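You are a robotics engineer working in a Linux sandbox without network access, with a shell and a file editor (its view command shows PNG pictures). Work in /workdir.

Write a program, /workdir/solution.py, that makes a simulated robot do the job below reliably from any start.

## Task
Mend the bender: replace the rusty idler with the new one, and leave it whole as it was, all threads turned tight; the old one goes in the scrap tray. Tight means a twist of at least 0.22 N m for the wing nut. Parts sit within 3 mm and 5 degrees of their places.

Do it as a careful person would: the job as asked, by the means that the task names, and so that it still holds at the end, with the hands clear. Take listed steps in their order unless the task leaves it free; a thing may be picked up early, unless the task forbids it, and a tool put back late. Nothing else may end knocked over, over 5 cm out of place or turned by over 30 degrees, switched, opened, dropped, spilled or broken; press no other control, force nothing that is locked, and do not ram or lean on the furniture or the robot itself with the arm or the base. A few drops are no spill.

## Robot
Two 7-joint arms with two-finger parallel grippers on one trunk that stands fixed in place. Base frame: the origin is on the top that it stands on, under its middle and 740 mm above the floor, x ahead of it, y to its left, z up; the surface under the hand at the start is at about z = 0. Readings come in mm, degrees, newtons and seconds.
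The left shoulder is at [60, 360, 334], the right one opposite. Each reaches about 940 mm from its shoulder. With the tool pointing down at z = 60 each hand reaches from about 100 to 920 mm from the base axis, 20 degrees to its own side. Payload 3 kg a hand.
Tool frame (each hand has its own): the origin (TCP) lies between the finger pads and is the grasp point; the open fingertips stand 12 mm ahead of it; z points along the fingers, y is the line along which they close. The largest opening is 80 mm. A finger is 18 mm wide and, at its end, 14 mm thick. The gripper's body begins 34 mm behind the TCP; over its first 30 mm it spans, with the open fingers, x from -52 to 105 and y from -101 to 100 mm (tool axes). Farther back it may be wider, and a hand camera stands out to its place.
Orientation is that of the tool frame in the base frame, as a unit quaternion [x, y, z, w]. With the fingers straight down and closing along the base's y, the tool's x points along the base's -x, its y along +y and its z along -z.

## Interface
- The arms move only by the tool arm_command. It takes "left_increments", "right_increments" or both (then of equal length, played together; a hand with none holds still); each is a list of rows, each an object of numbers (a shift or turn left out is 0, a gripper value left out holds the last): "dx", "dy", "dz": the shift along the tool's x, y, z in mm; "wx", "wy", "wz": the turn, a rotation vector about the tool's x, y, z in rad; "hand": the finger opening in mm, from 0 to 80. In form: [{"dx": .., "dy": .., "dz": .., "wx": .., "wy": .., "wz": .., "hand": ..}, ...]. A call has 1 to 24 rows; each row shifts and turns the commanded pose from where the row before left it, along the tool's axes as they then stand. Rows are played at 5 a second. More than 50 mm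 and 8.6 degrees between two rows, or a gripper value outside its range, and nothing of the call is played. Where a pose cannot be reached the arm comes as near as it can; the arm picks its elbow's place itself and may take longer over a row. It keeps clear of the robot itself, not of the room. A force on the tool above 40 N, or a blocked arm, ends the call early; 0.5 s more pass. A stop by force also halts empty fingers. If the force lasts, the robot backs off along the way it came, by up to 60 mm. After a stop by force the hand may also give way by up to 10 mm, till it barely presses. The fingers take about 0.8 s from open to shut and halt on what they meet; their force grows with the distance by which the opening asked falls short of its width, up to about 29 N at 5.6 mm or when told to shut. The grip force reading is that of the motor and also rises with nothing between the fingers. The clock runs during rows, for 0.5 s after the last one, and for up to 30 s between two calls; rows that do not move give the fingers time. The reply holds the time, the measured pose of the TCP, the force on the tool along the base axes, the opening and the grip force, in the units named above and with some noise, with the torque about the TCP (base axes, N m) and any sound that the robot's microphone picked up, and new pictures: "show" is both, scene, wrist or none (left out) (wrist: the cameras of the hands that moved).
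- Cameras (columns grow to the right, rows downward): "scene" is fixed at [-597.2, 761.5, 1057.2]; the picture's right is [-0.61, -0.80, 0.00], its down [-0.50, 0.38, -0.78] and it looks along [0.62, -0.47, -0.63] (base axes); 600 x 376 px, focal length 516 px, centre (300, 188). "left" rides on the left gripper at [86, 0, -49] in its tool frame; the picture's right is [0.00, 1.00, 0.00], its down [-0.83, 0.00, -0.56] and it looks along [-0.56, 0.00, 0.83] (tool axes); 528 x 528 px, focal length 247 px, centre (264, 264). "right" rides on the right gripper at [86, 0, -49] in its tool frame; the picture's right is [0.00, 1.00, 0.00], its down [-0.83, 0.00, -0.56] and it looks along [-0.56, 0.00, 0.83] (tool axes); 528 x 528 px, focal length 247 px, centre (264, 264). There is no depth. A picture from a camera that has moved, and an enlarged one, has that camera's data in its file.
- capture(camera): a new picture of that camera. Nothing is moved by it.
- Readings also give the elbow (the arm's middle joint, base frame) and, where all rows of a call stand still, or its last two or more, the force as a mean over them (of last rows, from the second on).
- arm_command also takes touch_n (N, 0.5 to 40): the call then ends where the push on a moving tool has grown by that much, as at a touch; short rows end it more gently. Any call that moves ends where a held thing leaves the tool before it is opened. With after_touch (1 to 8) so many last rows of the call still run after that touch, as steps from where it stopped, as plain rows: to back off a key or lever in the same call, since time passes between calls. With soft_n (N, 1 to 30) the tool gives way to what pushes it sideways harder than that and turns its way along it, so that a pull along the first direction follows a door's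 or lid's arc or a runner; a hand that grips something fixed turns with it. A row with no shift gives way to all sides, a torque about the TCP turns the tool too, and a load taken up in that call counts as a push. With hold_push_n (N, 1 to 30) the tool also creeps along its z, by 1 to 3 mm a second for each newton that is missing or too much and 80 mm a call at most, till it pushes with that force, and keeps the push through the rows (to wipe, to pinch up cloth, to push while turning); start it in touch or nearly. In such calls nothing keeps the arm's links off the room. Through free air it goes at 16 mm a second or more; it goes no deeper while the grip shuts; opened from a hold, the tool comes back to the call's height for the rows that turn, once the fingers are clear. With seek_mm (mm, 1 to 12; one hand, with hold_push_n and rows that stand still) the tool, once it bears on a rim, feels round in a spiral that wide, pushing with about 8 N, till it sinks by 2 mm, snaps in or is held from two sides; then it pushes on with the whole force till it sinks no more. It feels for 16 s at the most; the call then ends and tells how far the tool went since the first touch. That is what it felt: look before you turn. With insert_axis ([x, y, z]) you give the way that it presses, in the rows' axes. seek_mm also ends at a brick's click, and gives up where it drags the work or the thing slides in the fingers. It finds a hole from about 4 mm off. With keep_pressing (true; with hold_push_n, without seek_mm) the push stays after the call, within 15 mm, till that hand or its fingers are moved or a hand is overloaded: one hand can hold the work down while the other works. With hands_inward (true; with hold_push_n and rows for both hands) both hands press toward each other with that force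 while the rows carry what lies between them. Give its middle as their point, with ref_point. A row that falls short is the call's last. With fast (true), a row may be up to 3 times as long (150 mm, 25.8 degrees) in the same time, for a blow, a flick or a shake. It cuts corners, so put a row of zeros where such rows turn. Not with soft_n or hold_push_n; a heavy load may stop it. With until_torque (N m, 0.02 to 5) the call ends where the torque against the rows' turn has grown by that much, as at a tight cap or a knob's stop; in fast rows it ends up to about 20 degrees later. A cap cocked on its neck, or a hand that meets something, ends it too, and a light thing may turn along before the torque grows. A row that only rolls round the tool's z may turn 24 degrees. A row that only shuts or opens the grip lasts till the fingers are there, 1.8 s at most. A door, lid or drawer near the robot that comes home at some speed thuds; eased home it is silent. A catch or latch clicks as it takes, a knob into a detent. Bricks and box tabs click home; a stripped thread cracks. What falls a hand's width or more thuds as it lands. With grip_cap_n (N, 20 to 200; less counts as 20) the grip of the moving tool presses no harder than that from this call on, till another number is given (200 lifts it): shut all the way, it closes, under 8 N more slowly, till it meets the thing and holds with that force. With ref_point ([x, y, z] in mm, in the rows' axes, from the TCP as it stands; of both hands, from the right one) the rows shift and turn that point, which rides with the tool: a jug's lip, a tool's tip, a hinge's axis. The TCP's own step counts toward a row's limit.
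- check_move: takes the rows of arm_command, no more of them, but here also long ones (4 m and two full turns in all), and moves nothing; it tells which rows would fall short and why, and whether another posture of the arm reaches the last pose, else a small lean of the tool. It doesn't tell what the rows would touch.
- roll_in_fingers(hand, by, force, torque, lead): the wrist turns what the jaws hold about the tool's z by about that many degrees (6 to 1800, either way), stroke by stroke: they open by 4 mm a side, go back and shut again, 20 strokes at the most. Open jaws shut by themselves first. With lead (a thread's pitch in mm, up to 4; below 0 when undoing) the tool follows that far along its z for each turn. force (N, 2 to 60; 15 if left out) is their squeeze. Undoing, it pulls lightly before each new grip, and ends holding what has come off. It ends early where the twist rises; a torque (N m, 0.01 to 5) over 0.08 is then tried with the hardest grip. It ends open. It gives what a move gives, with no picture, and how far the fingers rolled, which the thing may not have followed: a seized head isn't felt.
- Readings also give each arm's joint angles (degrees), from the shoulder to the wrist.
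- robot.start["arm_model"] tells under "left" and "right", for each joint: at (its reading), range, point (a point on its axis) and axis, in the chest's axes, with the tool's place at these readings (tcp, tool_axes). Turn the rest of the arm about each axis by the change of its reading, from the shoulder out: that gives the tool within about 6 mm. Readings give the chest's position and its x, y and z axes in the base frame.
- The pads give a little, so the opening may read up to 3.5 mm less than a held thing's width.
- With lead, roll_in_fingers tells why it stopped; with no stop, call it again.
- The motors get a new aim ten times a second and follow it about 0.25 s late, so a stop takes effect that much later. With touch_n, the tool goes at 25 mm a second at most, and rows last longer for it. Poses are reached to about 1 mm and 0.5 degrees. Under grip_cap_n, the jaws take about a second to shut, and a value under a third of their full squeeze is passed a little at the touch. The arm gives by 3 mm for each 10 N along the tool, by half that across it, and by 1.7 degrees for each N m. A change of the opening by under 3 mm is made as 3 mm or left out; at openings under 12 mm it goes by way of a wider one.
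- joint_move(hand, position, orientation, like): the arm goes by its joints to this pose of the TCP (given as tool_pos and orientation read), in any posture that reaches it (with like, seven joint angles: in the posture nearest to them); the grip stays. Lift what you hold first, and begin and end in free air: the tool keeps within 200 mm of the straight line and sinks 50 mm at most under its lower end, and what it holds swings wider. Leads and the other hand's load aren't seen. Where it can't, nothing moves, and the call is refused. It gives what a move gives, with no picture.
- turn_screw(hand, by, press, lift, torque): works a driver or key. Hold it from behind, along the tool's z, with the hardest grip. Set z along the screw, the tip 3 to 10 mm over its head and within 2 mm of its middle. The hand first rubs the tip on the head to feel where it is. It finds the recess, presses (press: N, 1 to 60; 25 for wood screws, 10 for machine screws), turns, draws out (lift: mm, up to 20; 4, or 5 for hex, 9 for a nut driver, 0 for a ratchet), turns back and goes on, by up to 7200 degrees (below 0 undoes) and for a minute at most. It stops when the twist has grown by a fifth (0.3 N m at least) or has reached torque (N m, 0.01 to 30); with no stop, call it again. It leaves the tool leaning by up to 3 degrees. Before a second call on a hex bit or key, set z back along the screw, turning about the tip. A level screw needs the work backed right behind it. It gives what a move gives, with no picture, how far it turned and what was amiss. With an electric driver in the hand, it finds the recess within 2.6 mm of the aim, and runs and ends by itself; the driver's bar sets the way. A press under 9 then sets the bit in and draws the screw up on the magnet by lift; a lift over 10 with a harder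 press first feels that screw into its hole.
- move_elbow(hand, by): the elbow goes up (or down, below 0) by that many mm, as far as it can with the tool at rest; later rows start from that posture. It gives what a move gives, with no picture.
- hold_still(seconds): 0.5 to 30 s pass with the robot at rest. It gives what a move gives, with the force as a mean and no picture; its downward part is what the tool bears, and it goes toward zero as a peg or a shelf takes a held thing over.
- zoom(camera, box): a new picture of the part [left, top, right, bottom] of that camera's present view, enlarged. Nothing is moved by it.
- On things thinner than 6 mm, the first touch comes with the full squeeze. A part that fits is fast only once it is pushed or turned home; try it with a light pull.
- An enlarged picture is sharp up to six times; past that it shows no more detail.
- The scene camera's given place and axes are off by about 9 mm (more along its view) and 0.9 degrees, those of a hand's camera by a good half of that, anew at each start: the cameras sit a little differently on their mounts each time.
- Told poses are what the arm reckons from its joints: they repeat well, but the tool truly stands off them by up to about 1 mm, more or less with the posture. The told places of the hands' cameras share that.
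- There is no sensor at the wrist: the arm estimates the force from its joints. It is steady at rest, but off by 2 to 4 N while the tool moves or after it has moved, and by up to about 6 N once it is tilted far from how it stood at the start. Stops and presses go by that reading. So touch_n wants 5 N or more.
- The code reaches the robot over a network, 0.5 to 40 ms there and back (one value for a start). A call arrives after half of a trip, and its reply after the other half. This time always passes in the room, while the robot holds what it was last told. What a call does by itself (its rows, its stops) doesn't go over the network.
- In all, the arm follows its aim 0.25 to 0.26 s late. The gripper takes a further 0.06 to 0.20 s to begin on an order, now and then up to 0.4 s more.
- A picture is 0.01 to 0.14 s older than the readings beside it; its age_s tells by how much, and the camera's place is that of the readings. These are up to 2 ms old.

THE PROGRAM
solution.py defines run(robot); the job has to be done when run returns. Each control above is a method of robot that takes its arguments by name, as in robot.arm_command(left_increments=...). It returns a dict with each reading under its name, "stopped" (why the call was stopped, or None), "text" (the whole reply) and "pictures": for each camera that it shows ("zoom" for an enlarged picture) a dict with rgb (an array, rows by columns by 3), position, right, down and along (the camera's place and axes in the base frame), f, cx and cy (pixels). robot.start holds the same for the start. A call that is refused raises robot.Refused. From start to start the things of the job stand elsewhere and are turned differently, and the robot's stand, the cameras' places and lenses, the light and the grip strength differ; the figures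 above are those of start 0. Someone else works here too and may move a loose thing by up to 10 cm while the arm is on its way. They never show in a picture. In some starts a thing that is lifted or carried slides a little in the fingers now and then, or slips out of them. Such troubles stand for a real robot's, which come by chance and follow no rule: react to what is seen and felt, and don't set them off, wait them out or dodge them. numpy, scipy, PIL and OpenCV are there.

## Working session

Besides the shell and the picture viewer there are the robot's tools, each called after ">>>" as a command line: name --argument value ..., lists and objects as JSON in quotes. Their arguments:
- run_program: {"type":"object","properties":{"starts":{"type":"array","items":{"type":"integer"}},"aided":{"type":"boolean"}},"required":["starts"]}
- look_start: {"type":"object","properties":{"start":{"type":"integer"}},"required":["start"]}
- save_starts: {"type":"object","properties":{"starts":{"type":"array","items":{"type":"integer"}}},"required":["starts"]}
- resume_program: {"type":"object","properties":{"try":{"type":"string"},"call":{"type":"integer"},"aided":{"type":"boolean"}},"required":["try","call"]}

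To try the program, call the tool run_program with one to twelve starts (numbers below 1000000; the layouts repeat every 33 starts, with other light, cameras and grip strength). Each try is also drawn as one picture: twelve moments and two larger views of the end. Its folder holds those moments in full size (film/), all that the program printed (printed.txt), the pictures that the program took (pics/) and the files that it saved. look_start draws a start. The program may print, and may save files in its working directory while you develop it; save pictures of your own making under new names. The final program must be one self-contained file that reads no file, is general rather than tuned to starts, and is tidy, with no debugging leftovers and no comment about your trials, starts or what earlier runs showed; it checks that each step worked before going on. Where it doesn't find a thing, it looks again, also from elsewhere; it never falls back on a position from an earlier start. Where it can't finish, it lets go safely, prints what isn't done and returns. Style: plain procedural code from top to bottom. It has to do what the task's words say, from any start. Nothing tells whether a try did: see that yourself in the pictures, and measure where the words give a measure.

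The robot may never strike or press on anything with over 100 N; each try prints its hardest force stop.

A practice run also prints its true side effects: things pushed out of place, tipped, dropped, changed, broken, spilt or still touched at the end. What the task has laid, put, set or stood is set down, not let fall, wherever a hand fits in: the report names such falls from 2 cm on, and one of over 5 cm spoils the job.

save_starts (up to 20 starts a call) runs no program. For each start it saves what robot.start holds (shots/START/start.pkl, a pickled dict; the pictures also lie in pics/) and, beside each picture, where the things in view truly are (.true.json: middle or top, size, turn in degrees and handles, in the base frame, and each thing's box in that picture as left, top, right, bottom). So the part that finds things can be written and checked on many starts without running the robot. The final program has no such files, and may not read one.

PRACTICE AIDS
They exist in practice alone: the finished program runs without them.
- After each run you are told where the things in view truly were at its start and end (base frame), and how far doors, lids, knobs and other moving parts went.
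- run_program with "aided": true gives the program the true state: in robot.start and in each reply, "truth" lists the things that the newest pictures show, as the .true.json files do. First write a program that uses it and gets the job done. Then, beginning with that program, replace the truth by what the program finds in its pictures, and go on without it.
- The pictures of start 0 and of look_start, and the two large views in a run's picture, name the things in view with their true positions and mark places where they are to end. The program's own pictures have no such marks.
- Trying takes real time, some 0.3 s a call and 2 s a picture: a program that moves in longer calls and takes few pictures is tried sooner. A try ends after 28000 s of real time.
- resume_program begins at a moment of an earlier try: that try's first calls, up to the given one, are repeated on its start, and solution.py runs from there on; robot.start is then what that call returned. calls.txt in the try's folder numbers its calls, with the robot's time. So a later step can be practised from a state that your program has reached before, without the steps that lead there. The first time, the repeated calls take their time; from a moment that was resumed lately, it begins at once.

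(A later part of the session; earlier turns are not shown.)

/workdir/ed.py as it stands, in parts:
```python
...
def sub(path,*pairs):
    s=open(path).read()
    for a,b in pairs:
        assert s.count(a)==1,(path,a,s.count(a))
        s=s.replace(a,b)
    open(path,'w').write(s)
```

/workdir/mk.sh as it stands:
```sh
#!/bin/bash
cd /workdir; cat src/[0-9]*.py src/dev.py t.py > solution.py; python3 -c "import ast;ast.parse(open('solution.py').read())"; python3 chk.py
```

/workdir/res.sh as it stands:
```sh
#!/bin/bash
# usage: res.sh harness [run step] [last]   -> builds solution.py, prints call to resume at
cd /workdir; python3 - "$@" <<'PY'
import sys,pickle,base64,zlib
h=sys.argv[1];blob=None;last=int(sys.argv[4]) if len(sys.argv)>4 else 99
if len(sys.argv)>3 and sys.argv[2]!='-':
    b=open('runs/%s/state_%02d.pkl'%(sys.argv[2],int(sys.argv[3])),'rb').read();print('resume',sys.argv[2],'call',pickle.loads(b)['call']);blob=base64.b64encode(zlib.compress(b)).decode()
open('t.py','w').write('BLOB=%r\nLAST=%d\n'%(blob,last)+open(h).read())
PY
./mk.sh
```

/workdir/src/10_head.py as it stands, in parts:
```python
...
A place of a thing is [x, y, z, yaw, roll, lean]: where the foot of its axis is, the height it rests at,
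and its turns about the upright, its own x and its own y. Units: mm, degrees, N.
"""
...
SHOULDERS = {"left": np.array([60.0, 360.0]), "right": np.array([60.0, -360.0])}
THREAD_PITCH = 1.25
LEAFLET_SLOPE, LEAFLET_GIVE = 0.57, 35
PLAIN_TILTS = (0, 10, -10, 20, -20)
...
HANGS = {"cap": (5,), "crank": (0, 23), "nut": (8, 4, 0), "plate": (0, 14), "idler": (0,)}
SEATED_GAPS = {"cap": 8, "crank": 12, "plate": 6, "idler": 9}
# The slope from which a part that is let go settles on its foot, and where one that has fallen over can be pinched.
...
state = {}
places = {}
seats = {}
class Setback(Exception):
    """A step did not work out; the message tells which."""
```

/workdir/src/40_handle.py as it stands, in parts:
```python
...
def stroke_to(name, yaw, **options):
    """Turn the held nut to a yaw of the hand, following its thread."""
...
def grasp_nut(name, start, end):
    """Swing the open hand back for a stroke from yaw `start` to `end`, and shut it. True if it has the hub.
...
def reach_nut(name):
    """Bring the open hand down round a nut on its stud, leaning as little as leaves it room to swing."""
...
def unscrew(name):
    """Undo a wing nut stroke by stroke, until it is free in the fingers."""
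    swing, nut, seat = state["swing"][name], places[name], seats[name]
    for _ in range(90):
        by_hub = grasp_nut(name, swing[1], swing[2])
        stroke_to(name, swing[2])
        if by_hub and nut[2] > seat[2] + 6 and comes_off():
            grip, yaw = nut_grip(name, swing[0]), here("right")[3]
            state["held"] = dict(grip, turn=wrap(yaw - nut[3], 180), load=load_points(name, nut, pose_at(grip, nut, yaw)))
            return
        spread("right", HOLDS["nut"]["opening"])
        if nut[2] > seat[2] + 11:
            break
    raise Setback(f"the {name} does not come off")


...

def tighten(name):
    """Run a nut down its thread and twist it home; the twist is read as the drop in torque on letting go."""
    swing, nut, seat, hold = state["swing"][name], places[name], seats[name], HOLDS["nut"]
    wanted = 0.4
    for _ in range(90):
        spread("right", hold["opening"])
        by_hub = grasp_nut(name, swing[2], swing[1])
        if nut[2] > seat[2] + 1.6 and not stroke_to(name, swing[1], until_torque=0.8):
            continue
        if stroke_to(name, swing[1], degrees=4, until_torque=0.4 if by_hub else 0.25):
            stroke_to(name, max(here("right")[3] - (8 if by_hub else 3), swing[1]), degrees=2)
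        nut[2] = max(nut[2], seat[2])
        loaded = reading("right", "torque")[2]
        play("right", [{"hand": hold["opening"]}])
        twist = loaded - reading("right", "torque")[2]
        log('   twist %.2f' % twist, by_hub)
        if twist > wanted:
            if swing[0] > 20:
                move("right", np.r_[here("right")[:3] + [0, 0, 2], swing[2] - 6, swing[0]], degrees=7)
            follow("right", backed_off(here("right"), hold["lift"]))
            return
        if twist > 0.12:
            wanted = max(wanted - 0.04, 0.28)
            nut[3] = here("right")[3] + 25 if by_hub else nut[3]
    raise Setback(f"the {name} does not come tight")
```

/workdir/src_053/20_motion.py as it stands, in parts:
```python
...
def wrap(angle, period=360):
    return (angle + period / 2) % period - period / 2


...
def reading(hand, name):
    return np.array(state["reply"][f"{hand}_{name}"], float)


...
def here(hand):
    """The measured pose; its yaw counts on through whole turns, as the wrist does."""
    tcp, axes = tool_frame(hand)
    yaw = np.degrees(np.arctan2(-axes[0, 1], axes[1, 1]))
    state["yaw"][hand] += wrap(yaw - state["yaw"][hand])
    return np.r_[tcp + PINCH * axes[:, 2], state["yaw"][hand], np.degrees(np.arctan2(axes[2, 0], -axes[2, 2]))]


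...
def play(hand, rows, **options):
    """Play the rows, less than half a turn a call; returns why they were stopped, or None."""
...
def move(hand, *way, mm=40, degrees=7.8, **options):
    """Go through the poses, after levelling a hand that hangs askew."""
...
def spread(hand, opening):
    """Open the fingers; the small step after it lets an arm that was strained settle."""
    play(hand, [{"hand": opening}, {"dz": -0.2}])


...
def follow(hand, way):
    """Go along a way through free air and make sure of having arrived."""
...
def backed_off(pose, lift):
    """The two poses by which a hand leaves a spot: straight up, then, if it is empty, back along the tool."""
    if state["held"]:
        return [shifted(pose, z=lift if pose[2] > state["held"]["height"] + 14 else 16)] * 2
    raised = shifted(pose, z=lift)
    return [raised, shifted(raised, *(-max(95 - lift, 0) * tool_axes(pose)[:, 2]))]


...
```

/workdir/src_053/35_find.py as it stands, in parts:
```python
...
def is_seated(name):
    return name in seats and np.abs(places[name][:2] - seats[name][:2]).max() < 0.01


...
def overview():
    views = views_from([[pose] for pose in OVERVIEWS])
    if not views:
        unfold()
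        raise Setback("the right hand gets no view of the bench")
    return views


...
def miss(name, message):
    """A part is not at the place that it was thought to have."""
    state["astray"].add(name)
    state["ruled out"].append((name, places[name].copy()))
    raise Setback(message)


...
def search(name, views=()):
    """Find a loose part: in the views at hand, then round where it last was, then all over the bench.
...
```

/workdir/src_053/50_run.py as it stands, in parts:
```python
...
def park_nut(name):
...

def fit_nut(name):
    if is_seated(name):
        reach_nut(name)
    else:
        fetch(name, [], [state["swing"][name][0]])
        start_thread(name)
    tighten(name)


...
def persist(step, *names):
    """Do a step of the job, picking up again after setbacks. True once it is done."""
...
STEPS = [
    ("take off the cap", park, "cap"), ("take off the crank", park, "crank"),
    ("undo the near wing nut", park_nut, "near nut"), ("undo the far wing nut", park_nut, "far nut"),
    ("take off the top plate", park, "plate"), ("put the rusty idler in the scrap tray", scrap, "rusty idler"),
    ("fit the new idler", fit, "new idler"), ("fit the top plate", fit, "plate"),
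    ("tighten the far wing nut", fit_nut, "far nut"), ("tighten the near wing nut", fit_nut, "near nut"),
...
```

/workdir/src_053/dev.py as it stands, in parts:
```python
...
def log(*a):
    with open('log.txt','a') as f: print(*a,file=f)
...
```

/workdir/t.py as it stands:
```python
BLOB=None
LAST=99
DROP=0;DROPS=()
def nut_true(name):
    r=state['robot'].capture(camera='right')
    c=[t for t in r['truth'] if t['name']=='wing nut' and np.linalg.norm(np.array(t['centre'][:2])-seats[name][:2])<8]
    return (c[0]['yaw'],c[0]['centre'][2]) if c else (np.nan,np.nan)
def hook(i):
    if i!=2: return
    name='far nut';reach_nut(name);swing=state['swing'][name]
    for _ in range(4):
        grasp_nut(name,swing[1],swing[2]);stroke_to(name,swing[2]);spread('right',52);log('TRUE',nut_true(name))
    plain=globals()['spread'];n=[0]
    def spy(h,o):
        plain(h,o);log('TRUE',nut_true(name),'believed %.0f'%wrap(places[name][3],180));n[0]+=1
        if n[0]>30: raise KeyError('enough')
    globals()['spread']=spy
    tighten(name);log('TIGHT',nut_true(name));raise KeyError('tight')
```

```bash
cd /workdir; for s in 269 264; do python3 - $s <<'E'
import re,sys
out=[]
for l in open('runs/056_start%s/log.txt'%sys.argv[1]):
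    m=re.search(r'\[([^\]]*)\]',l)
    if l.startswith('range'): out=[l.strip()]
    if l.startswith('  grasp'): out.append('| g%s@%.0f w%s%s'%(l.split()[1],float(m.group(1).split()[3]),re.search(r' w (\S+)',l).group(1),'!F'*('limit' in l)))
    elif l.startswith('stroke'): out.append('s%s%s'%(l.split()[1],'!'*('STOP' in l)+'F'*('limit' in l)))
    elif l.startswith('   twist'): out.append('T'+l.split()[1])
    elif l.startswith('TRUE'): out.append('=%s'%re.search(r'\((\S+),',l).group(1))
print(' '.join(out));print()
E
done
```

```text
range [ 32.  -94.7 -26.7] | g6@-95 w15.4 s68 =-22.0 | g20@-41 w15.7 s15 =-8.0 | g89@-95 w38.5 s68 =61.0 | g-81@-37 w38.1 s10 =71.0 =71.0 | g-80@-27 w38.1 s-68 T0.05 =2.0 | g81@-76 w38.1 s-19 T0.04 =-17.0 | g13@-27 w15.7 s-68 T0.06 =-85.0 | g-20@-62 w15.7 s-33 T0.01 =-93.0 | g-86@-28 w15.7 s-60! s-7 T0.05 =-92.0 | g-87@-28 w15.7 s-66 T0.00 =-93.0 | g-89@-27 w36.0 s-7! s-3 T0.05 =-58.0 | g82@-27 w15.7 s-67 T0.14 =-93.0 | g-20@-50 w15.7 s-45 T0.14 =-93.0 | g-19@-51 w15.7 s-44 T0.17 =-93.0 | g-20@-50 w15.7 s-45 T0.05 =-93.0 | g-88@-27 w36.0 s-2!F s-3 T0.00 =-51.0 | g88@-27 w15.7 s-67 T0.11 =-93.0 | g-20@-54 w15.7 s-41 T0.15 =-93.0 | g-20@-50 w15.7 s-45 T0.17 =-93.0 | g-20@-50 w15.7 s-44 T0.10 =-93.0 | g-87@-27 w36.0 s-57! s-3 T0.08 =-91.0 | g80@-74 w15.7 s-20 T0.12 =-93.0 | g-19@-54 w15.7 s-41 T0.12 =-93.0 | g-20@-50 w15.7 s-45 T0.07 =-93.0 | g-86@-28 w15.7 s-66 T0.16 =-93.0 | g-19@-50 w15.7 s-44 T0.17 =-93.0 | g-19@-50 w15.7 s-45 T-0.06 =-92.0 | g-87@-27 w36.0 s-4! s-3 T-0.11 =-54.0 | g86@-27 w15.7 s-68 T0.05 =-93.0 | g-20@-54 w15.7 s-41 T0.14 =-93.0 | g-20@-50 w15.7 s-45 T0.12 =-93.0 | g-20@-50 w15.7 s-45 T0.18 =-93.0 | g-20@-50 w15.7 s-45 T0.13 =-92.0 | g-19@-51 w15.7 s-44 T0.08 =-93.0

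range [ 32.  -94.6 -28.6] | g6@-95 w15.4 s66 =-24.0 | g20@-43 w15.7 s14 =-11.0 | g86@-94 w38.3 s66 =54.0 | g-80@-43 w38.3 s15 =69.0 =69.0 | g-80@-28 w38.3 s-66 T0.05 =2.0 | g81@-76 w38.1 s-19 T-0.04 =-18.0 | g15@-28 w15.9 s-66 T0.02 =-84.0 | g-19@-61 w15.9 s-33! s-0 T0.03 =-92.0 | g-85@-29 w15.9 s-65 T0.12 =-93.0 | g-19@-50 w15.9 s-44 T-0.03 =-93.0 | g-85@-29 w15.7 s-66 T-0.04 =-92.0 | g-87@-29 w15.9 s-66 T0.08 =-92.0 | g-87@-29 w15.7!F s-66 T0.09 =-92.0 | g-87@-28 w15.9 s-66 T0.03 =-92.0 | g-87@-28 w15.9 s-66 T0.10 =-93.0 | g-86@-29 w35.9 s-5! s-3 T0.04 =-60.0 | g84@-29 w15.9 s-66 T0.11 =-92.0 | g-19@-54 w15.7 s-40 T0.13 =-93.0 | g-20@-50 w15.7 s-45 T0.12 =-93.0 | g-86@-29 w15.7 s-65 T0.02 =-93.0 | g-87@-29 w15.9 s-66 T0.07 =-93.0 | g-87@-29 w15.9 s-66 T0.07 =-93.0 | g-87@-29 w35.9 s-65 T-0.04 =-92.0 | g80@-82 w15.9 s-13 T0.09 =-92.0 | g-20@-54 w15.9 s-41 T0.14 =-93.0 | g-19@-50 w15.9 s-44 T0.13 =-93.0 | g-19@-50 w15.9 s-44 T0.15 =-93.0 | g-20@-50 w15.9 s-45 T0.09 =-93.0 | g-86@-29 w15.7 s-66 T0.09 =-93.0 | g-87@-28 w15.9 s-66 T0.05 =-92.0 | g-87@-29 w15.9 s-65 T0.13 =-93.0 | g-19@-50 w15.9 s-44 T0.14 =-93.0 | g-19@-50 w15.9 s-40! s-5 T0.12 =-92.0 | g-84@-30 w15.9 s-65 T0.08 =-93.0
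```

```bash
cd /workdir && python3 - <<'E'
from ed import sub
sub('src/10_head.py',
('THREAD_PITCH = 1.25\n','THREAD_PITCH, TIGHT_TWIST = 1.25, 0.36\n'),
('"plate": 6, "idler": 9}','"plate": 6, "idler": 18}'),
('Units: mm, degrees, N.','Units: mm, degrees, N, N m.'))
sub('src/40_handle.py',
('''            break
    raise Setback(f"the {name} does not come off")''','''            break
    miss(name, f"the {name} does not come off")'''),
('''    """Run a nut down its thread and twist it home; the twist is read as the drop in torque on letting go."""
''','''    """Run a nut down its thread and twist it home. Returns the twists of the last strokes: the drops in torque on letting go."""
'''),
('''    wanted = 0.4
''','''    twists = []
'''),
('''        twist = loaded - reading("right", "torque")[2]
        log('   twist %.2f' % twist, by_hub)
        if twist > wanted:
''','''        twists.append(loaded - reading("right", "torque")[2])
        log('   twist %.2f' % twists[-1], by_hub)
        if twists[-1] > TIGHT_TWIST or len(twists) == 30:
'''),
('''            return
        if twist > 0.12:
            wanted = max(wanted - 0.04, 0.28)
            nut[3] = here("right")[3] + 25 if by_hub else nut[3]
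    raise Setback(f"the {name} does not come tight")''','''            return twists
        if twists[-1] > 0.12 and by_hub:
            nut[3] = here("right")[3] + 25
    raise Setback(f"the {name} does not run down its thread")'''))
sub('src/50_run.py',
('''def fit_nut(name):
    if is_seated(name):''','''def fit_nut(name):
    """Screw a nut on tight.

    One that comes to bear with its wings where the hand cannot drive them only rubs in the pads: it is taken off to start anew.
    """
    if is_seated(name):'''),
('''    tighten(name)
''','''    twists = tighten(name)
    if twists[-1] <= TIGHT_TWIST:
        if np.mean(twists[-16:]) > 0.05:
            park_nut(name)
        raise Setback(f"the {name} does not come tight")
'''))
E
cat > t_dead.py <<'E'
DROP=0;DROPS=()
def hook(i):
    if i!=2: return
    name='far nut';reach_nut(name);swing=state['swing'][name]
    for _ in range(4):
        grasp_nut(name,swing[1],swing[2]);stroke_to(name,swing[2]);spread('right',52)
    move("right", np.r_[here("right")[:3] + [0, 0, 2], swing[2] - 6, swing[0]], degrees=7)
    follow("right", backed_off(here("right"), 20))
    print(persist(fit_nut,name));overview();raise KeyError('end of test')
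E
./res.sh t_dead.py -
```

```text
(no output)
```

>>> run_program --starts '[269,264,271,274]' --aided true

```text
start 269: the program ran to its end; ended at 1319 s after 865 calls; force stops 1, the hardest at 40 N; side effects: none; picture: runs/057_start269/film.png
truly, at the start (base frame, mm): idler middle [106.0, 192.0, 31.0], turned -90.0 degrees; idler middle [235.0, 164.0, 15.0], turned -132.0 degrees; top plate middle [122.0, 150.0, 57.0], turned -90.0 degrees; crank middle [175.0, 150.0, 100.0], turned 0.0 degrees; shaft cap middle [137.0, 150.0, 102.0], turned -90.0 degrees; scrap tray top [160.0, -170.0, 4.0], turned -90.0 degrees; leaflet middle [409.0, 412.0, 133.0], turned -93.0 degrees; rolled hoop middle [460.0, -310.0, 10.0], turned -90.0 degrees; rolled hoop middle [440.0, -150.0, 10.0], turned -90.0 degrees; scrap tray middle [160.0, -170.0, 15.0], turned -90.0 degrees
truly, at the end (base frame, mm): idler middle [106.0, 192.0, 31.0], turned -90.0 degrees; idler middle [235.0, 164.0, 15.0], turned -132.0 degrees; drive roller middle [136.0, 150.0, 59.0], turned -90.0 degrees; top plate middle [121.0, 150.0, 57.0], turned -90.0 degrees; crank middle [402.0, 76.0, 30.0], turned 2.0 degrees; wing nut middle [120.0, 242.0, 65.0], turned -50.0 degrees; wing nut middle [120.0, 58.0, 65.0], turned -90.0 degrees; shaft cap middle [360.0, -74.0, 10.0], turned -128.0 degrees; rusty idler middle [106.0, 108.0, 31.0], turned -90.0 degrees; scrap tray top [160.0, -170.0, 4.0], turned -90.0 degrees; leaflet middle [409.0, 412.0, 133.0], turned -93.0 degrees
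the far nut does not come tight
True
CRASH KeyError('end of test')

start 264: the program ran to its end; ended at 1732 s after 1098 calls; force stops 1, the hardest at 40 N; side effects: none; picture: runs/057_start264/film.png
truly, at the start (base frame, mm): idler middle [106.0, 192.0, 31.0], turned -90.0 degrees; idler middle [232.0, 94.0, 15.0], turned -100.0 degrees; top plate middle [122.0, 150.0, 57.0], turned -90.0 degrees; crank middle [175.0, 150.0, 100.0], turned 0.0 degrees; wing nut middle [120.0, 58.0, 65.0], turned -90.0 degrees; shaft cap middle [137.0, 150.0, 102.0], turned -90.0 degrees; rusty idler middle [106.0, 108.0, 31.0], turned -90.0 degrees; scrap tray top [160.0, -170.0, 4.0], turned -90.0 degrees; rolled hoop middle [460.0, -310.0, 10.0], turned -90.0 degrees; rolled hoop middle [440.0, -150.0, 10.0], turned -90.0 degrees; leaflet middle [429.0, 367.0, 133.0], turned -84.0 degrees; scrap tray middle [160.0, -170.0, 15.0], turned -90.0 degrees
truly, at the end (base frame, mm): idler middle [106.0, 192.0, 31.0], turned -90.0 degrees; idler middle [232.0, 94.0, 15.0], turned -100.0 degrees; drive roller middle [136.0, 150.0, 59.0], turned -89.0 degrees; top plate middle [122.0, 150.0, 57.0], turned -90.0 degrees; crank middle [330.0, 46.0, 30.0], turned 1.0 degrees; wing nut middle [120.0, 242.0, 65.0], turned -49.0 degrees; wing nut middle [120.0, 58.0, 65.0], turned -90.0 degrees; shaft cap middle [286.0, -105.0, 10.0], turned -134.0 degrees; rusty idler middle [106.0, 108.0, 31.0], turned -90.0 degrees; scrap tray top [160.0, -170.0, 4.0], turned -90.0 degrees; leaflet middle [429.0, 367.0, 133.0], turned -84.0 degrees
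the crank slipped out of the fingers
the far nut does not come tight
True
CRASH KeyError('end of test')

start 271: the program ran to its end; ended at 436 s after 320 calls; force stops 4, the hardest at 40 N; side effects: none; picture: runs/057_start271/film.png
truly, at the start (base frame, mm): idler middle [106.0, 192.0, 31.0], turned -90.0 degrees; idler middle [235.0, 101.0, 15.0], turned 97.0 degrees; top plate middle [122.0, 150.0, 57.0], turned -90.0 degrees; crank middle [175.0, 150.0, 100.0], turned 0.0 degrees; wing nut middle [120.0, 242.0, 65.0], turned -90.0 degrees; wing nut middle [120.0, 58.0, 65.0], turned -90.0 degrees; shaft cap middle [137.0, 150.0, 102.0], turned -90.0 degrees; rusty idler middle [106.0, 108.0, 31.0], turned -90.0 degrees; scrap tray top [160.0, -170.0, 4.0], turned -90.0 degrees; rolled hoop middle [460.0, -310.0, 10.0], turned -90.0 degrees; rolled hoop middle [440.0, -150.0, 10.0], turned -90.0 degrees; leaflet middle [401.0, 337.0, 133.0], turned -95.0 degrees; scrap tray middle [160.0, -170.0, 15.0], turned -90.0 degrees
truly, at the end (base frame, mm): idler middle [106.0, 192.0, 31.0], turned -90.0 degrees; idler middle [235.0, 101.0, 15.0], turned 97.0 degrees; drive roller middle [136.0, 150.0, 59.0], turned -90.0 degrees; top plate middle [122.0, 150.0, 57.0], turned -90.0 degrees; crank middle [329.0, -120.0, 30.0], turned 92.0 degrees; wing nut middle [120.0, 242.0, 65.0], turned -93.0 degrees; wing nut middle [120.0, 58.0, 65.0], turned -90.0 degrees; shaft cap middle [269.0, -90.0, 10.0], turned -161.0 degrees; rusty idler middle [106.0, 108.0, 31.0], turned -90.0 degrees; scrap tray top [160.0, -170.0, 4.0], turned -90.0 degrees; leaflet middle [401.0, 337.0, 133.0], turned -95.0 degrees
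True
CRASH KeyError('end of test')

start 274: the program ran to its end; ended at 1389 s after 887 calls; force stops 1, the hardest at 40 N; side effects: none; picture: runs/057_start274/film.png
truly, at the start (base frame, mm): idler middle [106.0, 192.0, 31.0], turned -90.0 degrees; idler middle [262.0, 65.0, 15.0], turned 33.0 degrees; top plate middle [122.0, 150.0, 57.0], turned -90.0 degrees; crank middle [175.0, 150.0, 100.0], turned 0.0 degrees; wing nut middle [120.0, 58.0, 65.0], turned -90.0 degrees; shaft cap middle [137.0, 150.0, 102.0], turned -90.0 degrees; rusty idler middle [106.0, 108.0, 31.0], turned -90.0 degrees; scrap tray top [160.0, -170.0, 4.0], turned -90.0 degrees; leaflet middle [379.0, 405.0, 133.0], turned -77.0 degrees; rolled hoop middle [460.0, -310.0, 10.0], turned -90.0 degrees; rolled hoop middle [440.0, -150.0, 10.0], turned -90.0 degrees
truly, at the end (base frame, mm): idler middle [106.0, 192.0, 31.0], turned -90.0 degrees; idler middle [262.0, 65.0, 15.0], turned 33.0 degrees; drive roller middle [136.0, 150.0, 59.0], turned -90.0 degrees; top plate middle [121.0, 150.0, 57.0], turned -90.0 degrees; crank middle [329.0, -104.0, 30.0], turned 0.0 degrees; wing nut middle [120.0, 242.0, 65.0], turned -67.0 degrees; wing nut middle [120.0, 58.0, 65.0], turned -90.0 degrees; shaft cap middle [391.0, 60.0, 10.0], turned -120.0 degrees; rusty idler middle [106.0, 108.0, 31.0], turned -90.0 degrees; scrap tray top [160.0, -170.0, 4.0], turned -90.0 degrees; leaflet middle [379.0, 405.0, 133.0], turned -77.0 degrees
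the far nut does not come tight
the far nut slipped out of the fingers
True
CRASH KeyError('end of test')
```

```bash
cd /workdir; cat > strokes.py <<'E'
import re,sys
out=[]
for l in open('runs/%s/log.txt'%sys.argv[1]):
    m=re.search(r'\[([^\]]*)\]',l)
    if l.startswith(('range','SETBACK','nut on')): out.append('\n'+l[:40].strip()+'\n')
    if l.startswith('  grasp'): out.append('| g%s@%.0f w%s%s'%(l.split()[1],float(m.group(1).split()[3]),re.search(r' w (\S+)',l).group(1),'!F'*('limit' in l)))
    elif l.startswith('stroke'): out.append('s%s%s'%(l.split()[1],'!'*('STOP' in l)+'F'*('limit' in l)))
    elif l.startswith('   twist'): out.append('T'+l.split()[1])
    elif l.startswith('TRUE'): out.append('=%s'%re.search(r'\((\S+),',l).group(1))
print(' '.join(out))
E
python3 strokes.py 057_start271; grep -v "  chk " runs/057_start271/log.txt | tail -14 | sed -E 's/  +/ /g' | cut -c1-330; grep -h "limit" runs/057_start*/log.txt | sed -E 's/  +/ /g' | cut -c1-200
```

```text
range [ 32.  -94.6 -28.6]
 | g6@-94 w15.5 s66 | g20@-43 w15.8 s14 | g85@-94 w38.2 s66 | g-80@-43 w38.2 s14 
range [ 32.  -94.6 -28.6]
 | g-79@-30 w38.2 s-20! s-3 T0.00 | g81@-33 w38.0 s-36! s-3 T-0.01 | g80@-72 w38.0 s-23 T-0.08 | g15@-30 w15.8 s-65 T0.00 | g-20@-60 w15.8 s-35 T0.07 | g-86@-29 w16.0 s-66 T0.09 | g-86@-30 w16.0!F s-65 T-0.06 | g-86@-29 w15.8!F s-65 T-0.02 | g-85@-30 w16.0 s-48! s-8 T0.17 | g-20@-41 w16.0 s-54 T0.18 | g-20@-50 w15.8 s-45 T-0.02 | g-85@-29 w16.0 s-65 T0.17 | g-19@-51 w15.8 s-44 T0.00 | g-85@-29 w16.0 s-66 T0.12 | g-19@-51 w15.8 s-44 T0.03 | g-84@-30 w15.8 s-64 T0.14 | g-19@-50 w16.0 s-44 T-0.16 | g-84@-31 w15.8 s-64 T0.07 | g-85@-31 w16.0 s-64 T-0.04 | g-87@-29 w16.0 s-65! s-0 T0.13 | g-20@-50 w15.8 s-45 T0.21 | g-19@-51 w15.8 s-44 T-0.07 | g-85@-29 w15.5!F s-65 T0.15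 | g-19@-50 w16.0 s-45 T0.00 | g-84@-30 w16.0 s-65 T-0.03 | g-87@-29 w16.0 s-66 T0.39
 swing 426 [151.6 218.3 149.2 -34.4 32.5] F -3.9 -1.0 -2.1 Tz -0.16 w 52.5 [59, 20, 18, 125, 48, 34, 70] 
 swing 427 [151.6 218.5 150.4 -34.4 32.6] F -3.3 0.4 -2.0 Tz -0.06 w 52.5 [72, 19, 4, 124, 53, 37, 66] 
Traceback (most recent call last):
 File "solution.py", line 1913, in run
 try: run0(robot)
 ~~~~^^^^^^^
 File "solution.py", line 1927, in run0
 if 'hook' in globals(): hook(i)
 ~~~~^^^
 File "solution.py", line 1942, in hook
 print(persist(fit_nut,name));overview();raise KeyError('end of test')
 ^^^^^^^^^^^^^^^^^^^^^^^^^^^^^
KeyError: 'end of test'

 grasp -84 727 [122. 241.1 65.8 -29.2 32. ] F 2.7 -1.7 3.9 Tz -0.23 w 15.7 [53, 36, 28, 119, 38, 25, 70] STOP in row 1 (right hand): the force on the tool passed its limit at 40 N (t 
stroke -1 53.0 322 [123.8 240.3 64.8 -28.4 32.2] F 5.4 3.8 1.9 Tz 0.28 w 15.7 [52, 36, 28, 119, 37, 26, 70] STOP in row 2 (right hand): the force on the tool passed its limit at 40 N (t 
 grasp -86 232 [119.8 242.5 65.4 -30. 31.7] F -1.3 -1.1 0.6 Tz -0.04 w 16.0 [52, 36, 29, 119, 37, 24, 72] STOP in row 1 (right hand): the force on the tool passed its limit at 40 N (t 
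 grasp -86 242 [121. 241.8 65.1 -29.4 31.7] F -2.5 2.6 0.2 Tz 0.2 w 15.8 [54, 36, 28, 119, 38, 25, 71] STOP in row 1 (right hand): the force on the tool passed its limit at 40 N (t 
 grasp -85 387 [122.2 241. 67.1 -29. 32.1] F -0.6 0.7 1.0 Tz 0.05 w 15.5 [52, 36, 28, 119, 37, 26, 71] STOP in row 1 (right hand): the force on the tool passed its limit at 40 N (t 
stroke -4 53.0 247 [120.1 241.2 65.5 -32.4 31.9] F 1.5 3.4 0.3 Tz 0.26 w 16.0 [53, 35, 29, 120, 39, 23, 72] STOP in row 3 (right hand): the force on the tool passed its limit at 40 N (t 
```

```bash
cd /workdir; cat > solution.py <<'E'
import numpy as np
def run(robot):
    for tag,f in (("still .5",lambda:robot.hold_still(seconds=0.5)),("still 2",lambda:robot.hold_still(seconds=2)),("still 5",lambda:robot.hold_still(seconds=5)),("rows",lambda:robot.arm_command(right_increments=[{}]*10))):
        R=[f() for _ in range(14)]
        print(tag,np.std([r["right_torque"] for r in R],axis=0).round(3),np.std([r["right_wrist_force"] for r in R],axis=0).round(2))
    print(robot.hold_still(seconds=2)["text"][:900])
E
```

```text
(no output)
```

>>> run_program --starts '[271,269]' --aided true

```text
start 271: the program ran to its end; ended at 164 s after 57 calls; force stops 0; side effects: none; picture: runs/058_start271/film.png
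truly, at the start (base frame, mm): idler middle [106.0, 192.0, 31.0], turned -90.0 degrees; idler middle [235.0, 101.0, 15.0], turned 97.0 degrees; top plate middle [122.0, 150.0, 57.0], turned -90.0 degrees; crank middle [175.0, 150.0, 100.0], turned 0.0 degrees; wing nut middle [120.0, 242.0, 65.0], turned -90.0 degrees; wing nut middle [120.0, 58.0, 65.0], turned -90.0 degrees; shaft cap middle [137.0, 150.0, 102.0], turned -90.0 degrees; rusty idler middle [106.0, 108.0, 31.0], turned -90.0 degrees; scrap tray top [160.0, -170.0, 4.0], turned -90.0 degrees; rolled hoop middle [460.0, -310.0, 10.0], turned -90.0 degrees; rolled hoop middle [440.0, -150.0, 10.0], turned -90.0 degrees; leaflet middle [401.0, 337.0, 133.0], turned -95.0 degrees; scrap tray middle [160.0, -170.0, 15.0], turned -90.0 degrees
truly, at the end (base frame, mm): idler middle [106.0, 192.0, 31.0], turned -90.0 degrees; idler middle [235.0, 101.0, 15.0], turned 97.0 degrees; top plate middle [122.0, 150.0, 57.0], turned -90.0 degrees; crank middle [175.0, 150.0, 100.0], turned 0.0 degrees; wing nut middle [120.0, 242.0, 65.0], turned -90.0 degrees; wing nut middle [120.0, 58.0, 65.0], turned -90.0 degrees; shaft cap middle [137.0, 150.0, 102.0], turned -90.0 degrees; rusty idler middle [106.0, 108.0, 31.0], turned -90.0 degrees; scrap tray top [160.0, -170.0, 4.0], turned -90.0 degrees; rolled hoop middle [460.0, -310.0, 10.0], turned -90.0 degrees; rolled hoop middle [440.0, -150.0, 10.0], turned -90.0 degrees; leaflet middle [401.0, 337.0, 133.0], turned -95.0 degrees; scrap tray middle [160.0, -170.0, 15.0], turned -90.0 degrees
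still .5 [0.007 0.009 0.004] [0.08 0.09 0.11]
still 2 [0.008 0.012 0.005] [0.12 0.09 0.09]
still 5 [0.008 0.012 0.004] [0.1  0.09 0.07]
rows [0.011 0.011 0.005] [0.09 0.1  0.07]
time: 163.6
left_tool_pos: [421.2, 489.2, 386.6]
left_orientation: [0.0, 1.0, 0.0, 0.0]
left_wrist_force: [0.0, -0.2, 0.2]
left_mean force: [-0.02, -0.19, 0.24]
left_torque: [-0.03, 0.05, 0.01]
left_width: 80.0
left_gripper_force: 0.0
left_joint angles: [-17.1, -31.3, -2.2, 141.2, -1.2, 70.1, -18.6]
left_elbow: [-31.1, 335.9, 647.2]
right_tool_pos: [451.8, -359.9, 240.9]
right_orientation: [0.0, 1.0, 0.001, 0.001]
right_wrist_force: [-0.2, 0.1, 0.0]
right_mean force: [-0.12, 0.02, 0.07]
right_torque: [0.0, -0.02, 0.0]
right_width: 80.0
right_gripper_force: 0.2
right_joint angles: [-0.9, -19.4, 1.0, 154.1, 0.6, 45.2, -0.4]
right_elbow: [32.9, -358.0, 658.9]
chest position: [0.1, -0.2, 333.9]
chest axes: [[1.0, 0.0, 0.0], [0.0, 1.0, 0.0], [0.0, 0.0, 1.0]]

start 269: the program ran to its end; ended at 166 s after 57 calls; force stops 0; side effects: none; picture: runs/058_start269/film.png
truly, at the start (base frame, mm): idler middle [106.0, 192.0, 31.0], turned -90.0 degrees; idler middle [235.0, 164.0, 15.0], turned -132.0 degrees; top plate middle [122.0, 150.0, 57.0], turned -90.0 degrees; crank middle [175.0, 150.0, 100.0], turned 0.0 degrees; shaft cap middle [137.0, 150.0, 102.0], turned -90.0 degrees; scrap tray top [160.0, -170.0, 4.0], turned -90.0 degrees; leaflet middle [409.0, 412.0, 133.0], turned -93.0 degrees; rolled hoop middle [460.0, -310.0, 10.0], turned -90.0 degrees; rolled hoop middle [440.0, -150.0, 10.0], turned -90.0 degrees; scrap tray middle [160.0, -170.0, 15.0], turned -90.0 degrees
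truly, at the end (base frame, mm): idler middle [106.0, 192.0, 31.0], turned -90.0 degrees; idler middle [235.0, 164.0, 15.0], turned -132.0 degrees; top plate middle [122.0, 150.0, 57.0], turned -90.0 degrees; crank middle [175.0, 150.0, 100.0], turned 0.0 degrees; shaft cap middle [137.0, 150.0, 102.0], turned -90.0 degrees; scrap tray top [160.0, -170.0, 4.0], turned -90.0 degrees; leaflet middle [409.0, 412.0, 133.0], turned -93.0 degrees; rolled hoop middle [460.0, -310.0, 10.0], turned -90.0 degrees; rolled hoop middle [440.0, -150.0, 10.0], turned -90.0 degrees; scrap tray middle [160.0, -170.0, 15.0], turned -90.0 degrees
still .5 [0.005 0.006 0.005] [0.06 0.05 0.05]
still 2 [0.005 0.007 0.004] [0.06 0.06 0.07]
still 5 [0.009 0.008 0.006] [0.07 0.08 0.08]
rows [0.006 0.007 0.005] [0.07 0.07 0.05]
time: 165.5
left_tool_pos: [383.9, 551.4, 281.5]
left_orientation: [0.001, 1.0, 0.0, -0.001]
left_wrist_force: [0.0, 0.0, 0.0]
left_mean force: [0.0, -0.05, -0.04]
left_torque: [-0.01, -0.01, -0.01]
left_width: 80.1
left_gripper_force: 0.0
left_joint angles: [-34.9, -26.8, 4.4, 153.6, 2.4, 53.2, -32.5]
left_elbow: [7.1, 314.9, 652.9]
right_tool_pos: [452.1, -360.2, 281.9]
right_orientation: [0.0, 1.0, 0.0, 0.0]
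right_wrist_force: [-0.3, 0.1, 0.0]
right_mean force: [-0.3, 0.12, 0.08]
right_torque: [-0.02, -0.04, -0.03]
right_width: 80.1
right_gripper_force: 0.0
right_joint angles: [-0.2, -23.7, 0.2, 151.1, 0.1, 52.6, -0.1]
right_elbow: [9.1, -359.0, 656.7]
chest position: [0.1, -0.1, 333.9]
chest axes: [[1.0, 0.0, 0.0], [0.0, 1.0, 0.0], [0.0, 0.0, 1.0]]
```

```bash
cd /workdir && cat > t_settle.py <<'E'
DROP=0;DROPS=()
def series():
    v=[reading('right','torque')[2]]
    for s in (0.5,0.5,1): v.append(state['robot'].hold_still(seconds=s)['right_torque'][2])
    return ' '.join('%.2f'%x for x in v)
def nut_true(name):
    r=state['robot'].capture(camera='right')
    c=[t for t in r['truth'] if t['name']=='wing nut' and np.linalg.norm(np.array(t['centre'][:2])-seats[name][:2])<8]
    return c[0]['yaw'] if c else np.nan
def hook(i):
    if i!=2: return
    plain=globals()['play'];n=[0]
    def spy(hand,rows,**o):
        if rows==[{'hand':52}]:
            a=series();r=plain(hand,rows,**o);log('SERIES',a,'|',series(),'true',nut_true(name));n[0]+=1
            if n[0]>=19: raise KeyError('enough')
            return r
        return plain(hand,rows,**o)
    globals()['play']=spy
    for name in ('near nut','far nut'):
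        reach_nut(name);swing=state['swing'][name];n[0]=0
        for _ in range(4 if name=='near nut' else 8):
            grasp_nut(name,swing[1],swing[2]);stroke_to(name,swing[2]);spread('right',52)
        tighten(name)
    raise KeyError('end of test')
E
./res.sh t_settle.py -
```

```text
(no output)
```

>>> run_program --starts '[271,269]' --aided true

```text
start 271: the program ran to its end; ended at 639 s after 503 calls; force stops 1, the hardest at 40 N; side effects: none; picture: runs/059_start271/film.png
truly, at the start (base frame, mm): idler middle [106.0, 192.0, 31.0], turned -90.0 degrees; idler middle [235.0, 101.0, 15.0], turned 97.0 degrees; top plate middle [122.0, 150.0, 57.0], turned -90.0 degrees; crank middle [175.0, 150.0, 100.0], turned 0.0 degrees; wing nut middle [120.0, 242.0, 65.0], turned -90.0 degrees; wing nut middle [120.0, 58.0, 65.0], turned -90.0 degrees; shaft cap middle [137.0, 150.0, 102.0], turned -90.0 degrees; rusty idler middle [106.0, 108.0, 31.0], turned -90.0 degrees; scrap tray top [160.0, -170.0, 4.0], turned -90.0 degrees; rolled hoop middle [460.0, -310.0, 10.0], turned -90.0 degrees; rolled hoop middle [440.0, -150.0, 10.0], turned -90.0 degrees; leaflet middle [401.0, 337.0, 133.0], turned -95.0 degrees; scrap tray middle [160.0, -170.0, 15.0], turned -90.0 degrees
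truly, at the end (base frame, mm): idler middle [106.0, 192.0, 31.0], turned -90.0 degrees; idler middle [235.0, 101.0, 15.0], turned 97.0 degrees; top plate middle [122.0, 150.0, 57.0], turned -90.0 degrees; crank middle [327.0, -120.0, 30.0], turned 92.0 degrees; wing nut middle [120.0, 242.0, 65.0], turned -93.0 degrees; wing nut middle [120.0, 58.0, 65.0], turned -107.0 degrees; shaft cap middle [269.0, -91.0, 10.0], turned -161.0 degrees; rusty idler middle [106.0, 108.0, 31.0], turned -90.0 degrees; scrap tray top [160.0, -170.0, 4.0], turned -90.0 degrees; leaflet middle [401.0, 337.0, 133.0], turned -95.0 degrees; scrap tray middle [160.0, -170.0, 15.0], turned -90.0 degrees
CRASH KeyError('enough')

start 269: the program ran to its end; ended at 694 s after 524 calls; force stops 1, the hardest at 40 N; side effects: none; picture: runs/059_start269/film.png
truly, at the start (base frame, mm): idler middle [106.0, 192.0, 31.0], turned -90.0 degrees; idler middle [235.0, 164.0, 15.0], turned -132.0 degrees; top plate middle [122.0, 150.0, 57.0], turned -90.0 degrees; crank middle [175.0, 150.0, 100.0], turned 0.0 degrees; shaft cap middle [137.0, 150.0, 102.0], turned -90.0 degrees; scrap tray top [160.0, -170.0, 4.0], turned -90.0 degrees; leaflet middle [409.0, 412.0, 133.0], turned -93.0 degrees; rolled hoop middle [460.0, -310.0, 10.0], turned -90.0 degrees; rolled hoop middle [440.0, -150.0, 10.0], turned -90.0 degrees; scrap tray middle [160.0, -170.0, 15.0], turned -90.0 degrees
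truly, at the end (base frame, mm): idler middle [106.0, 192.0, 31.0], turned -90.0 degrees; idler middle [235.0, 164.0, 15.0], turned -132.0 degrees; top plate middle [122.0, 150.0, 57.0], turned -90.0 degrees; crank middle [403.0, 75.0, 30.0], turned 0.0 degrees; wing nut middle [120.0, 242.0, 65.0], turned -59.0 degrees; rusty idler middle [106.0, 108.0, 31.0], turned -90.0 degrees; scrap tray top [160.0, -170.0, 4.0], turned -90.0 degrees; leaflet middle [409.0, 412.0, 133.0], turned -93.0 degrees; scrap tray middle [160.0, -170.0, 15.0], turned -90.0 degrees
CRASH KeyError('enough')
```

```bash
cd /workdir; for s in 271 269; do grep "SERIES\|^range" runs/059_start$s/log.txt; done
```

```text
range [  0.  140.9 264.9]
SERIES 0.04 0.04 0.04 0.04 | 0.18 0.18 0.18 0.18 true 161.0
SERIES 0.25 0.22 0.25 0.24 | 0.22 0.21 0.21 0.21 true 42.0
SERIES 0.10 0.10 0.10 0.10 | 0.13 0.13 0.14 0.14 true -57.0
SERIES 0.47 0.37 0.28 0.23 | 0.12 0.12 0.12 0.12 true -100.0
SERIES 0.62 0.39 0.40 0.42 | 0.09 0.08 0.09 0.09 true -107.0
range [ 32.  -94.7 -28.7]
SERIES 0.16 0.15 0.15 0.20 | 0.15 0.17 0.17 0.18 true -179.0
SERIES -0.11 -0.15 -0.10 -0.08 | -0.09 -0.09 -0.10 -0.09 true 160.0
SERIES 0.05 0.07 0.03 0.01 | 0.04 0.05 0.04 0.04 true 95.0
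SERIES 0.07 0.08 0.06 0.07 | 0.14 0.13 0.14 0.14 true 62.0
SERIES 0.08 0.08 0.13 0.14 | 0.04 0.05 0.04 0.04 true -3.0
SERIES 0.01 0.02 0.02 0.01 | -0.13 -0.13 -0.12 -0.12 true -20.0
SERIES 0.13 0.13 0.14 0.15 | 0.14 0.14 0.15 0.14 true -86.0
SERIES 0.09 0.04 0.00 0.04 | -0.06 -0.05 -0.04 -0.05 true -93.0
SERIES 0.29 0.19 0.30 0.14 | 0.13 0.14 0.13 0.13 true -93.0
SERIES 0.20 0.15 0.13 0.03 | 0.13 0.13 0.15 0.15 true -92.0
SERIES 0.12 0.03 0.05 0.08 | 0.01 0.01 0.00 0.01 true -93.0
SERIES 0.03 -0.12 -0.02 -0.14 | 0.00 0.00 0.01 0.01 true -92.0
SERIES 0.36 0.18 0.19 0.26 | 0.00 0.01 0.01 0.00 true -93.0
SERIES 0.33 0.14 0.18 0.14 | 0.19 0.19 0.17 0.17 true -92.0
SERIES 0.28 0.12 0.13 0.30 | 0.21 0.21 0.21 0.21 true -93.0
SERIES 0.35 0.34 0.11 0.25 | 0.18 0.18 0.18 0.18 true -93.0
SERIES 0.16 0.18 0.05 0.01 | 0.05 0.05 0.05 0.06 true -93.0
SERIES 0.10 0.13 0.12 -0.09 | -0.02 -0.02 -0.01 -0.02 true -93.0
SERIES 0.31 0.19 0.05 0.16 | 0.20 0.20 0.19 0.20 true -93.0
range [  0.  140.8 264.8]
SERIES 0.15 0.14 0.16 0.18 | 0.17 0.17 0.17 0.16 true -139.0
SERIES 0.22 0.19 0.19 0.19 | 0.19 0.19 0.18 0.19 true 121.0
SERIES 0.00 0.02 0.03 0.02 | 0.00 0.00 0.00 0.00 true 41.0
SERIES 0.06 0.06 0.05 0.05 | 0.04 0.04 0.04 0.04 true -59.0
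SERIES 0.39 0.23 0.22 0.18 | 0.03 0.04 0.03 0.04 true -100.0
SERIES 0.60 0.45 0.39 0.43 | 0.09 0.09 0.09 0.09 true -107.0
range [ 32.  -94.7 -26.7]
SERIES 0.14 0.15 0.13 0.14 | 0.11 0.12 0.11 0.12 true 179.0
SERIES 0.13 0.11 0.12 0.11 | 0.09 0.08 0.09 0.09 true 161.0
SERIES 0.18 0.19 0.20 0.19 | 0.17 0.17 0.17 0.18 true 93.0
SERIES 0.03 0.04 0.06 0.06 | 0.03 0.03 0.03 0.03 true 64.0
SERIES 0.14 0.13 0.13 0.12 | 0.10 0.10 0.10 0.10 true -4.0
SERIES 0.17 0.22 0.22 0.22 | 0.23 0.23 0.23 0.23 true -17.0
SERIES 0.09 0.14 0.13 0.10 | 0.01 0.01 0.00 0.00 true -85.0
SERIES 0.20 0.05 0.02 -0.04 | 0.07 0.07 0.08 0.07 true -93.0
SERIES 0.28 0.30 0.27 0.14 | 0.16 0.16 0.16 0.16 true -93.0
SERIES 0.10 0.00 -0.04 0.00 | 0.03 0.04 0.04 0.04 true -93.0
SERIES 0.04 0.04 0.04 0.03 | 0.04 0.04 0.04 0.03 true -59.0
SERIES 0.39 0.26 0.35 0.25 | 0.32 0.31 0.32 0.31 true -93.0
SERIES 0.19 0.18 -0.02 0.04 | 0.04 0.04 0.04 0.04 true -93.0
SERIES 0.15 0.08 0.00 0.11 | 0.08 0.09 0.09 0.08 true -93.0
SERIES 0.25 0.26 0.26 0.16 | 0.13 0.13 0.13 0.13 true -92.0
SERIES 0.31 0.25 0.14 0.24 | 0.19 0.19 0.19 0.20 true -93.0
SERIES 0.26 0.23 0.13 0.13 | 0.20 0.19 0.21 0.20 true -93.0
SERIES 0.17 0.12 0.08 0.12 | 0.19 0.19 0.19 0.18 true -93.0
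SERIES 0.09 0.10 0.06 0.08 | 0.10 0.10 0.10 0.10 true -59.0
```

```bash
cd /workdir && python3 - <<'E'
from ed import sub
sub('src/10_head.py',('1.25, 0.36','1.25, 0.34'))
sub('src/40_handle.py',
('''    """Run a nut down its thread and twist it home. Returns the twists of the last strokes: the drops in torque on letting go."""
''','''    """Run a nut down its thread and twist it home. Returns the twist at the end of each slow stroke, read four times.

    The twist is the drop in torque on letting go; under load it flutters and sags.
    """
'''),
('(8 if by_hub else 3)','(12 if by_hub else 3)'),
('''        loaded = reading("right", "torque")[2]
        play("right", [{"hand": hold["opening"]}])
        twists.append(loaded - reading("right", "torque")[2])
        log('   twist %.2f' % twists[-1], by_hub)
        if twists[-1] > TIGHT_TWIST or len(twists) == 30:
''','''        replies = [state["reply"], *(state["robot"].hold_still(seconds=0.5) for _ in range(3))]
        play("right", [{"hand": hold["opening"]}])
        twists.append(np.array([reply["right_torque"][2] for reply in replies]) - reading("right", "torque")[2])
        log('   twist %.2f' % twists[-1].mean(), by_hub, *twists[-1].round(2))
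        if twists[-1].mean() > TIGHT_TWIST or len(twists) == 30:
'''),
('''            return twists
        if twists[-1] > 0.12 and by_hub:''','''            return np.array(twists)
        if twists[-1][0] > 0.12 and by_hub:'''))
sub('src/50_run.py',
('''    if twists[-1] <= TIGHT_TWIST:
        if np.mean(twists[-16:]) > 0.05:''','''    if twists[-1].mean() <= TIGHT_TWIST:
        if twists[-16:, 0].mean() > 0.05:'''))
E
cat > t_tight.py <<'E'
DROP=0;DROPS=()
def nut_true(name):
    r=state['robot'].capture(camera='right')
    c=[t for t in r['truth'] if t['name']=='wing nut' and np.linalg.norm(np.array(t['centre'][:2])-seats[name][:2])<8]
    return c[0]['yaw'] if c else np.nan
def hook(i):
    if i!=2: return
    for name,strokes in (('near nut',1),('near nut',2),('near nut',3),('far nut',4)):
        reach_nut(name);swing=state['swing'][name];places[name][3]+=wrap(nut_true(name)-places[name][3],180)
        for _ in range(strokes):
            grasp_nut(name,swing[1],swing[2]);stroke_to(name,swing[2]);spread('right',52)
        if swing[0]>20: move("right", np.r_[here("right")[:3] + [0, 0, 2], swing[2] - 6, swing[0]], degrees=7)
        follow("right", backed_off(here("right"), 20))
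        ok=persist(fit_nut,name);log('RESULT',name,ok,nut_true(name),state['last sound'])
    globals()['LAST']=0;STEPS[2]=('',lambda n:0,'cap')
E
./res.sh t_tight.py -
```

```text
(no output)
```

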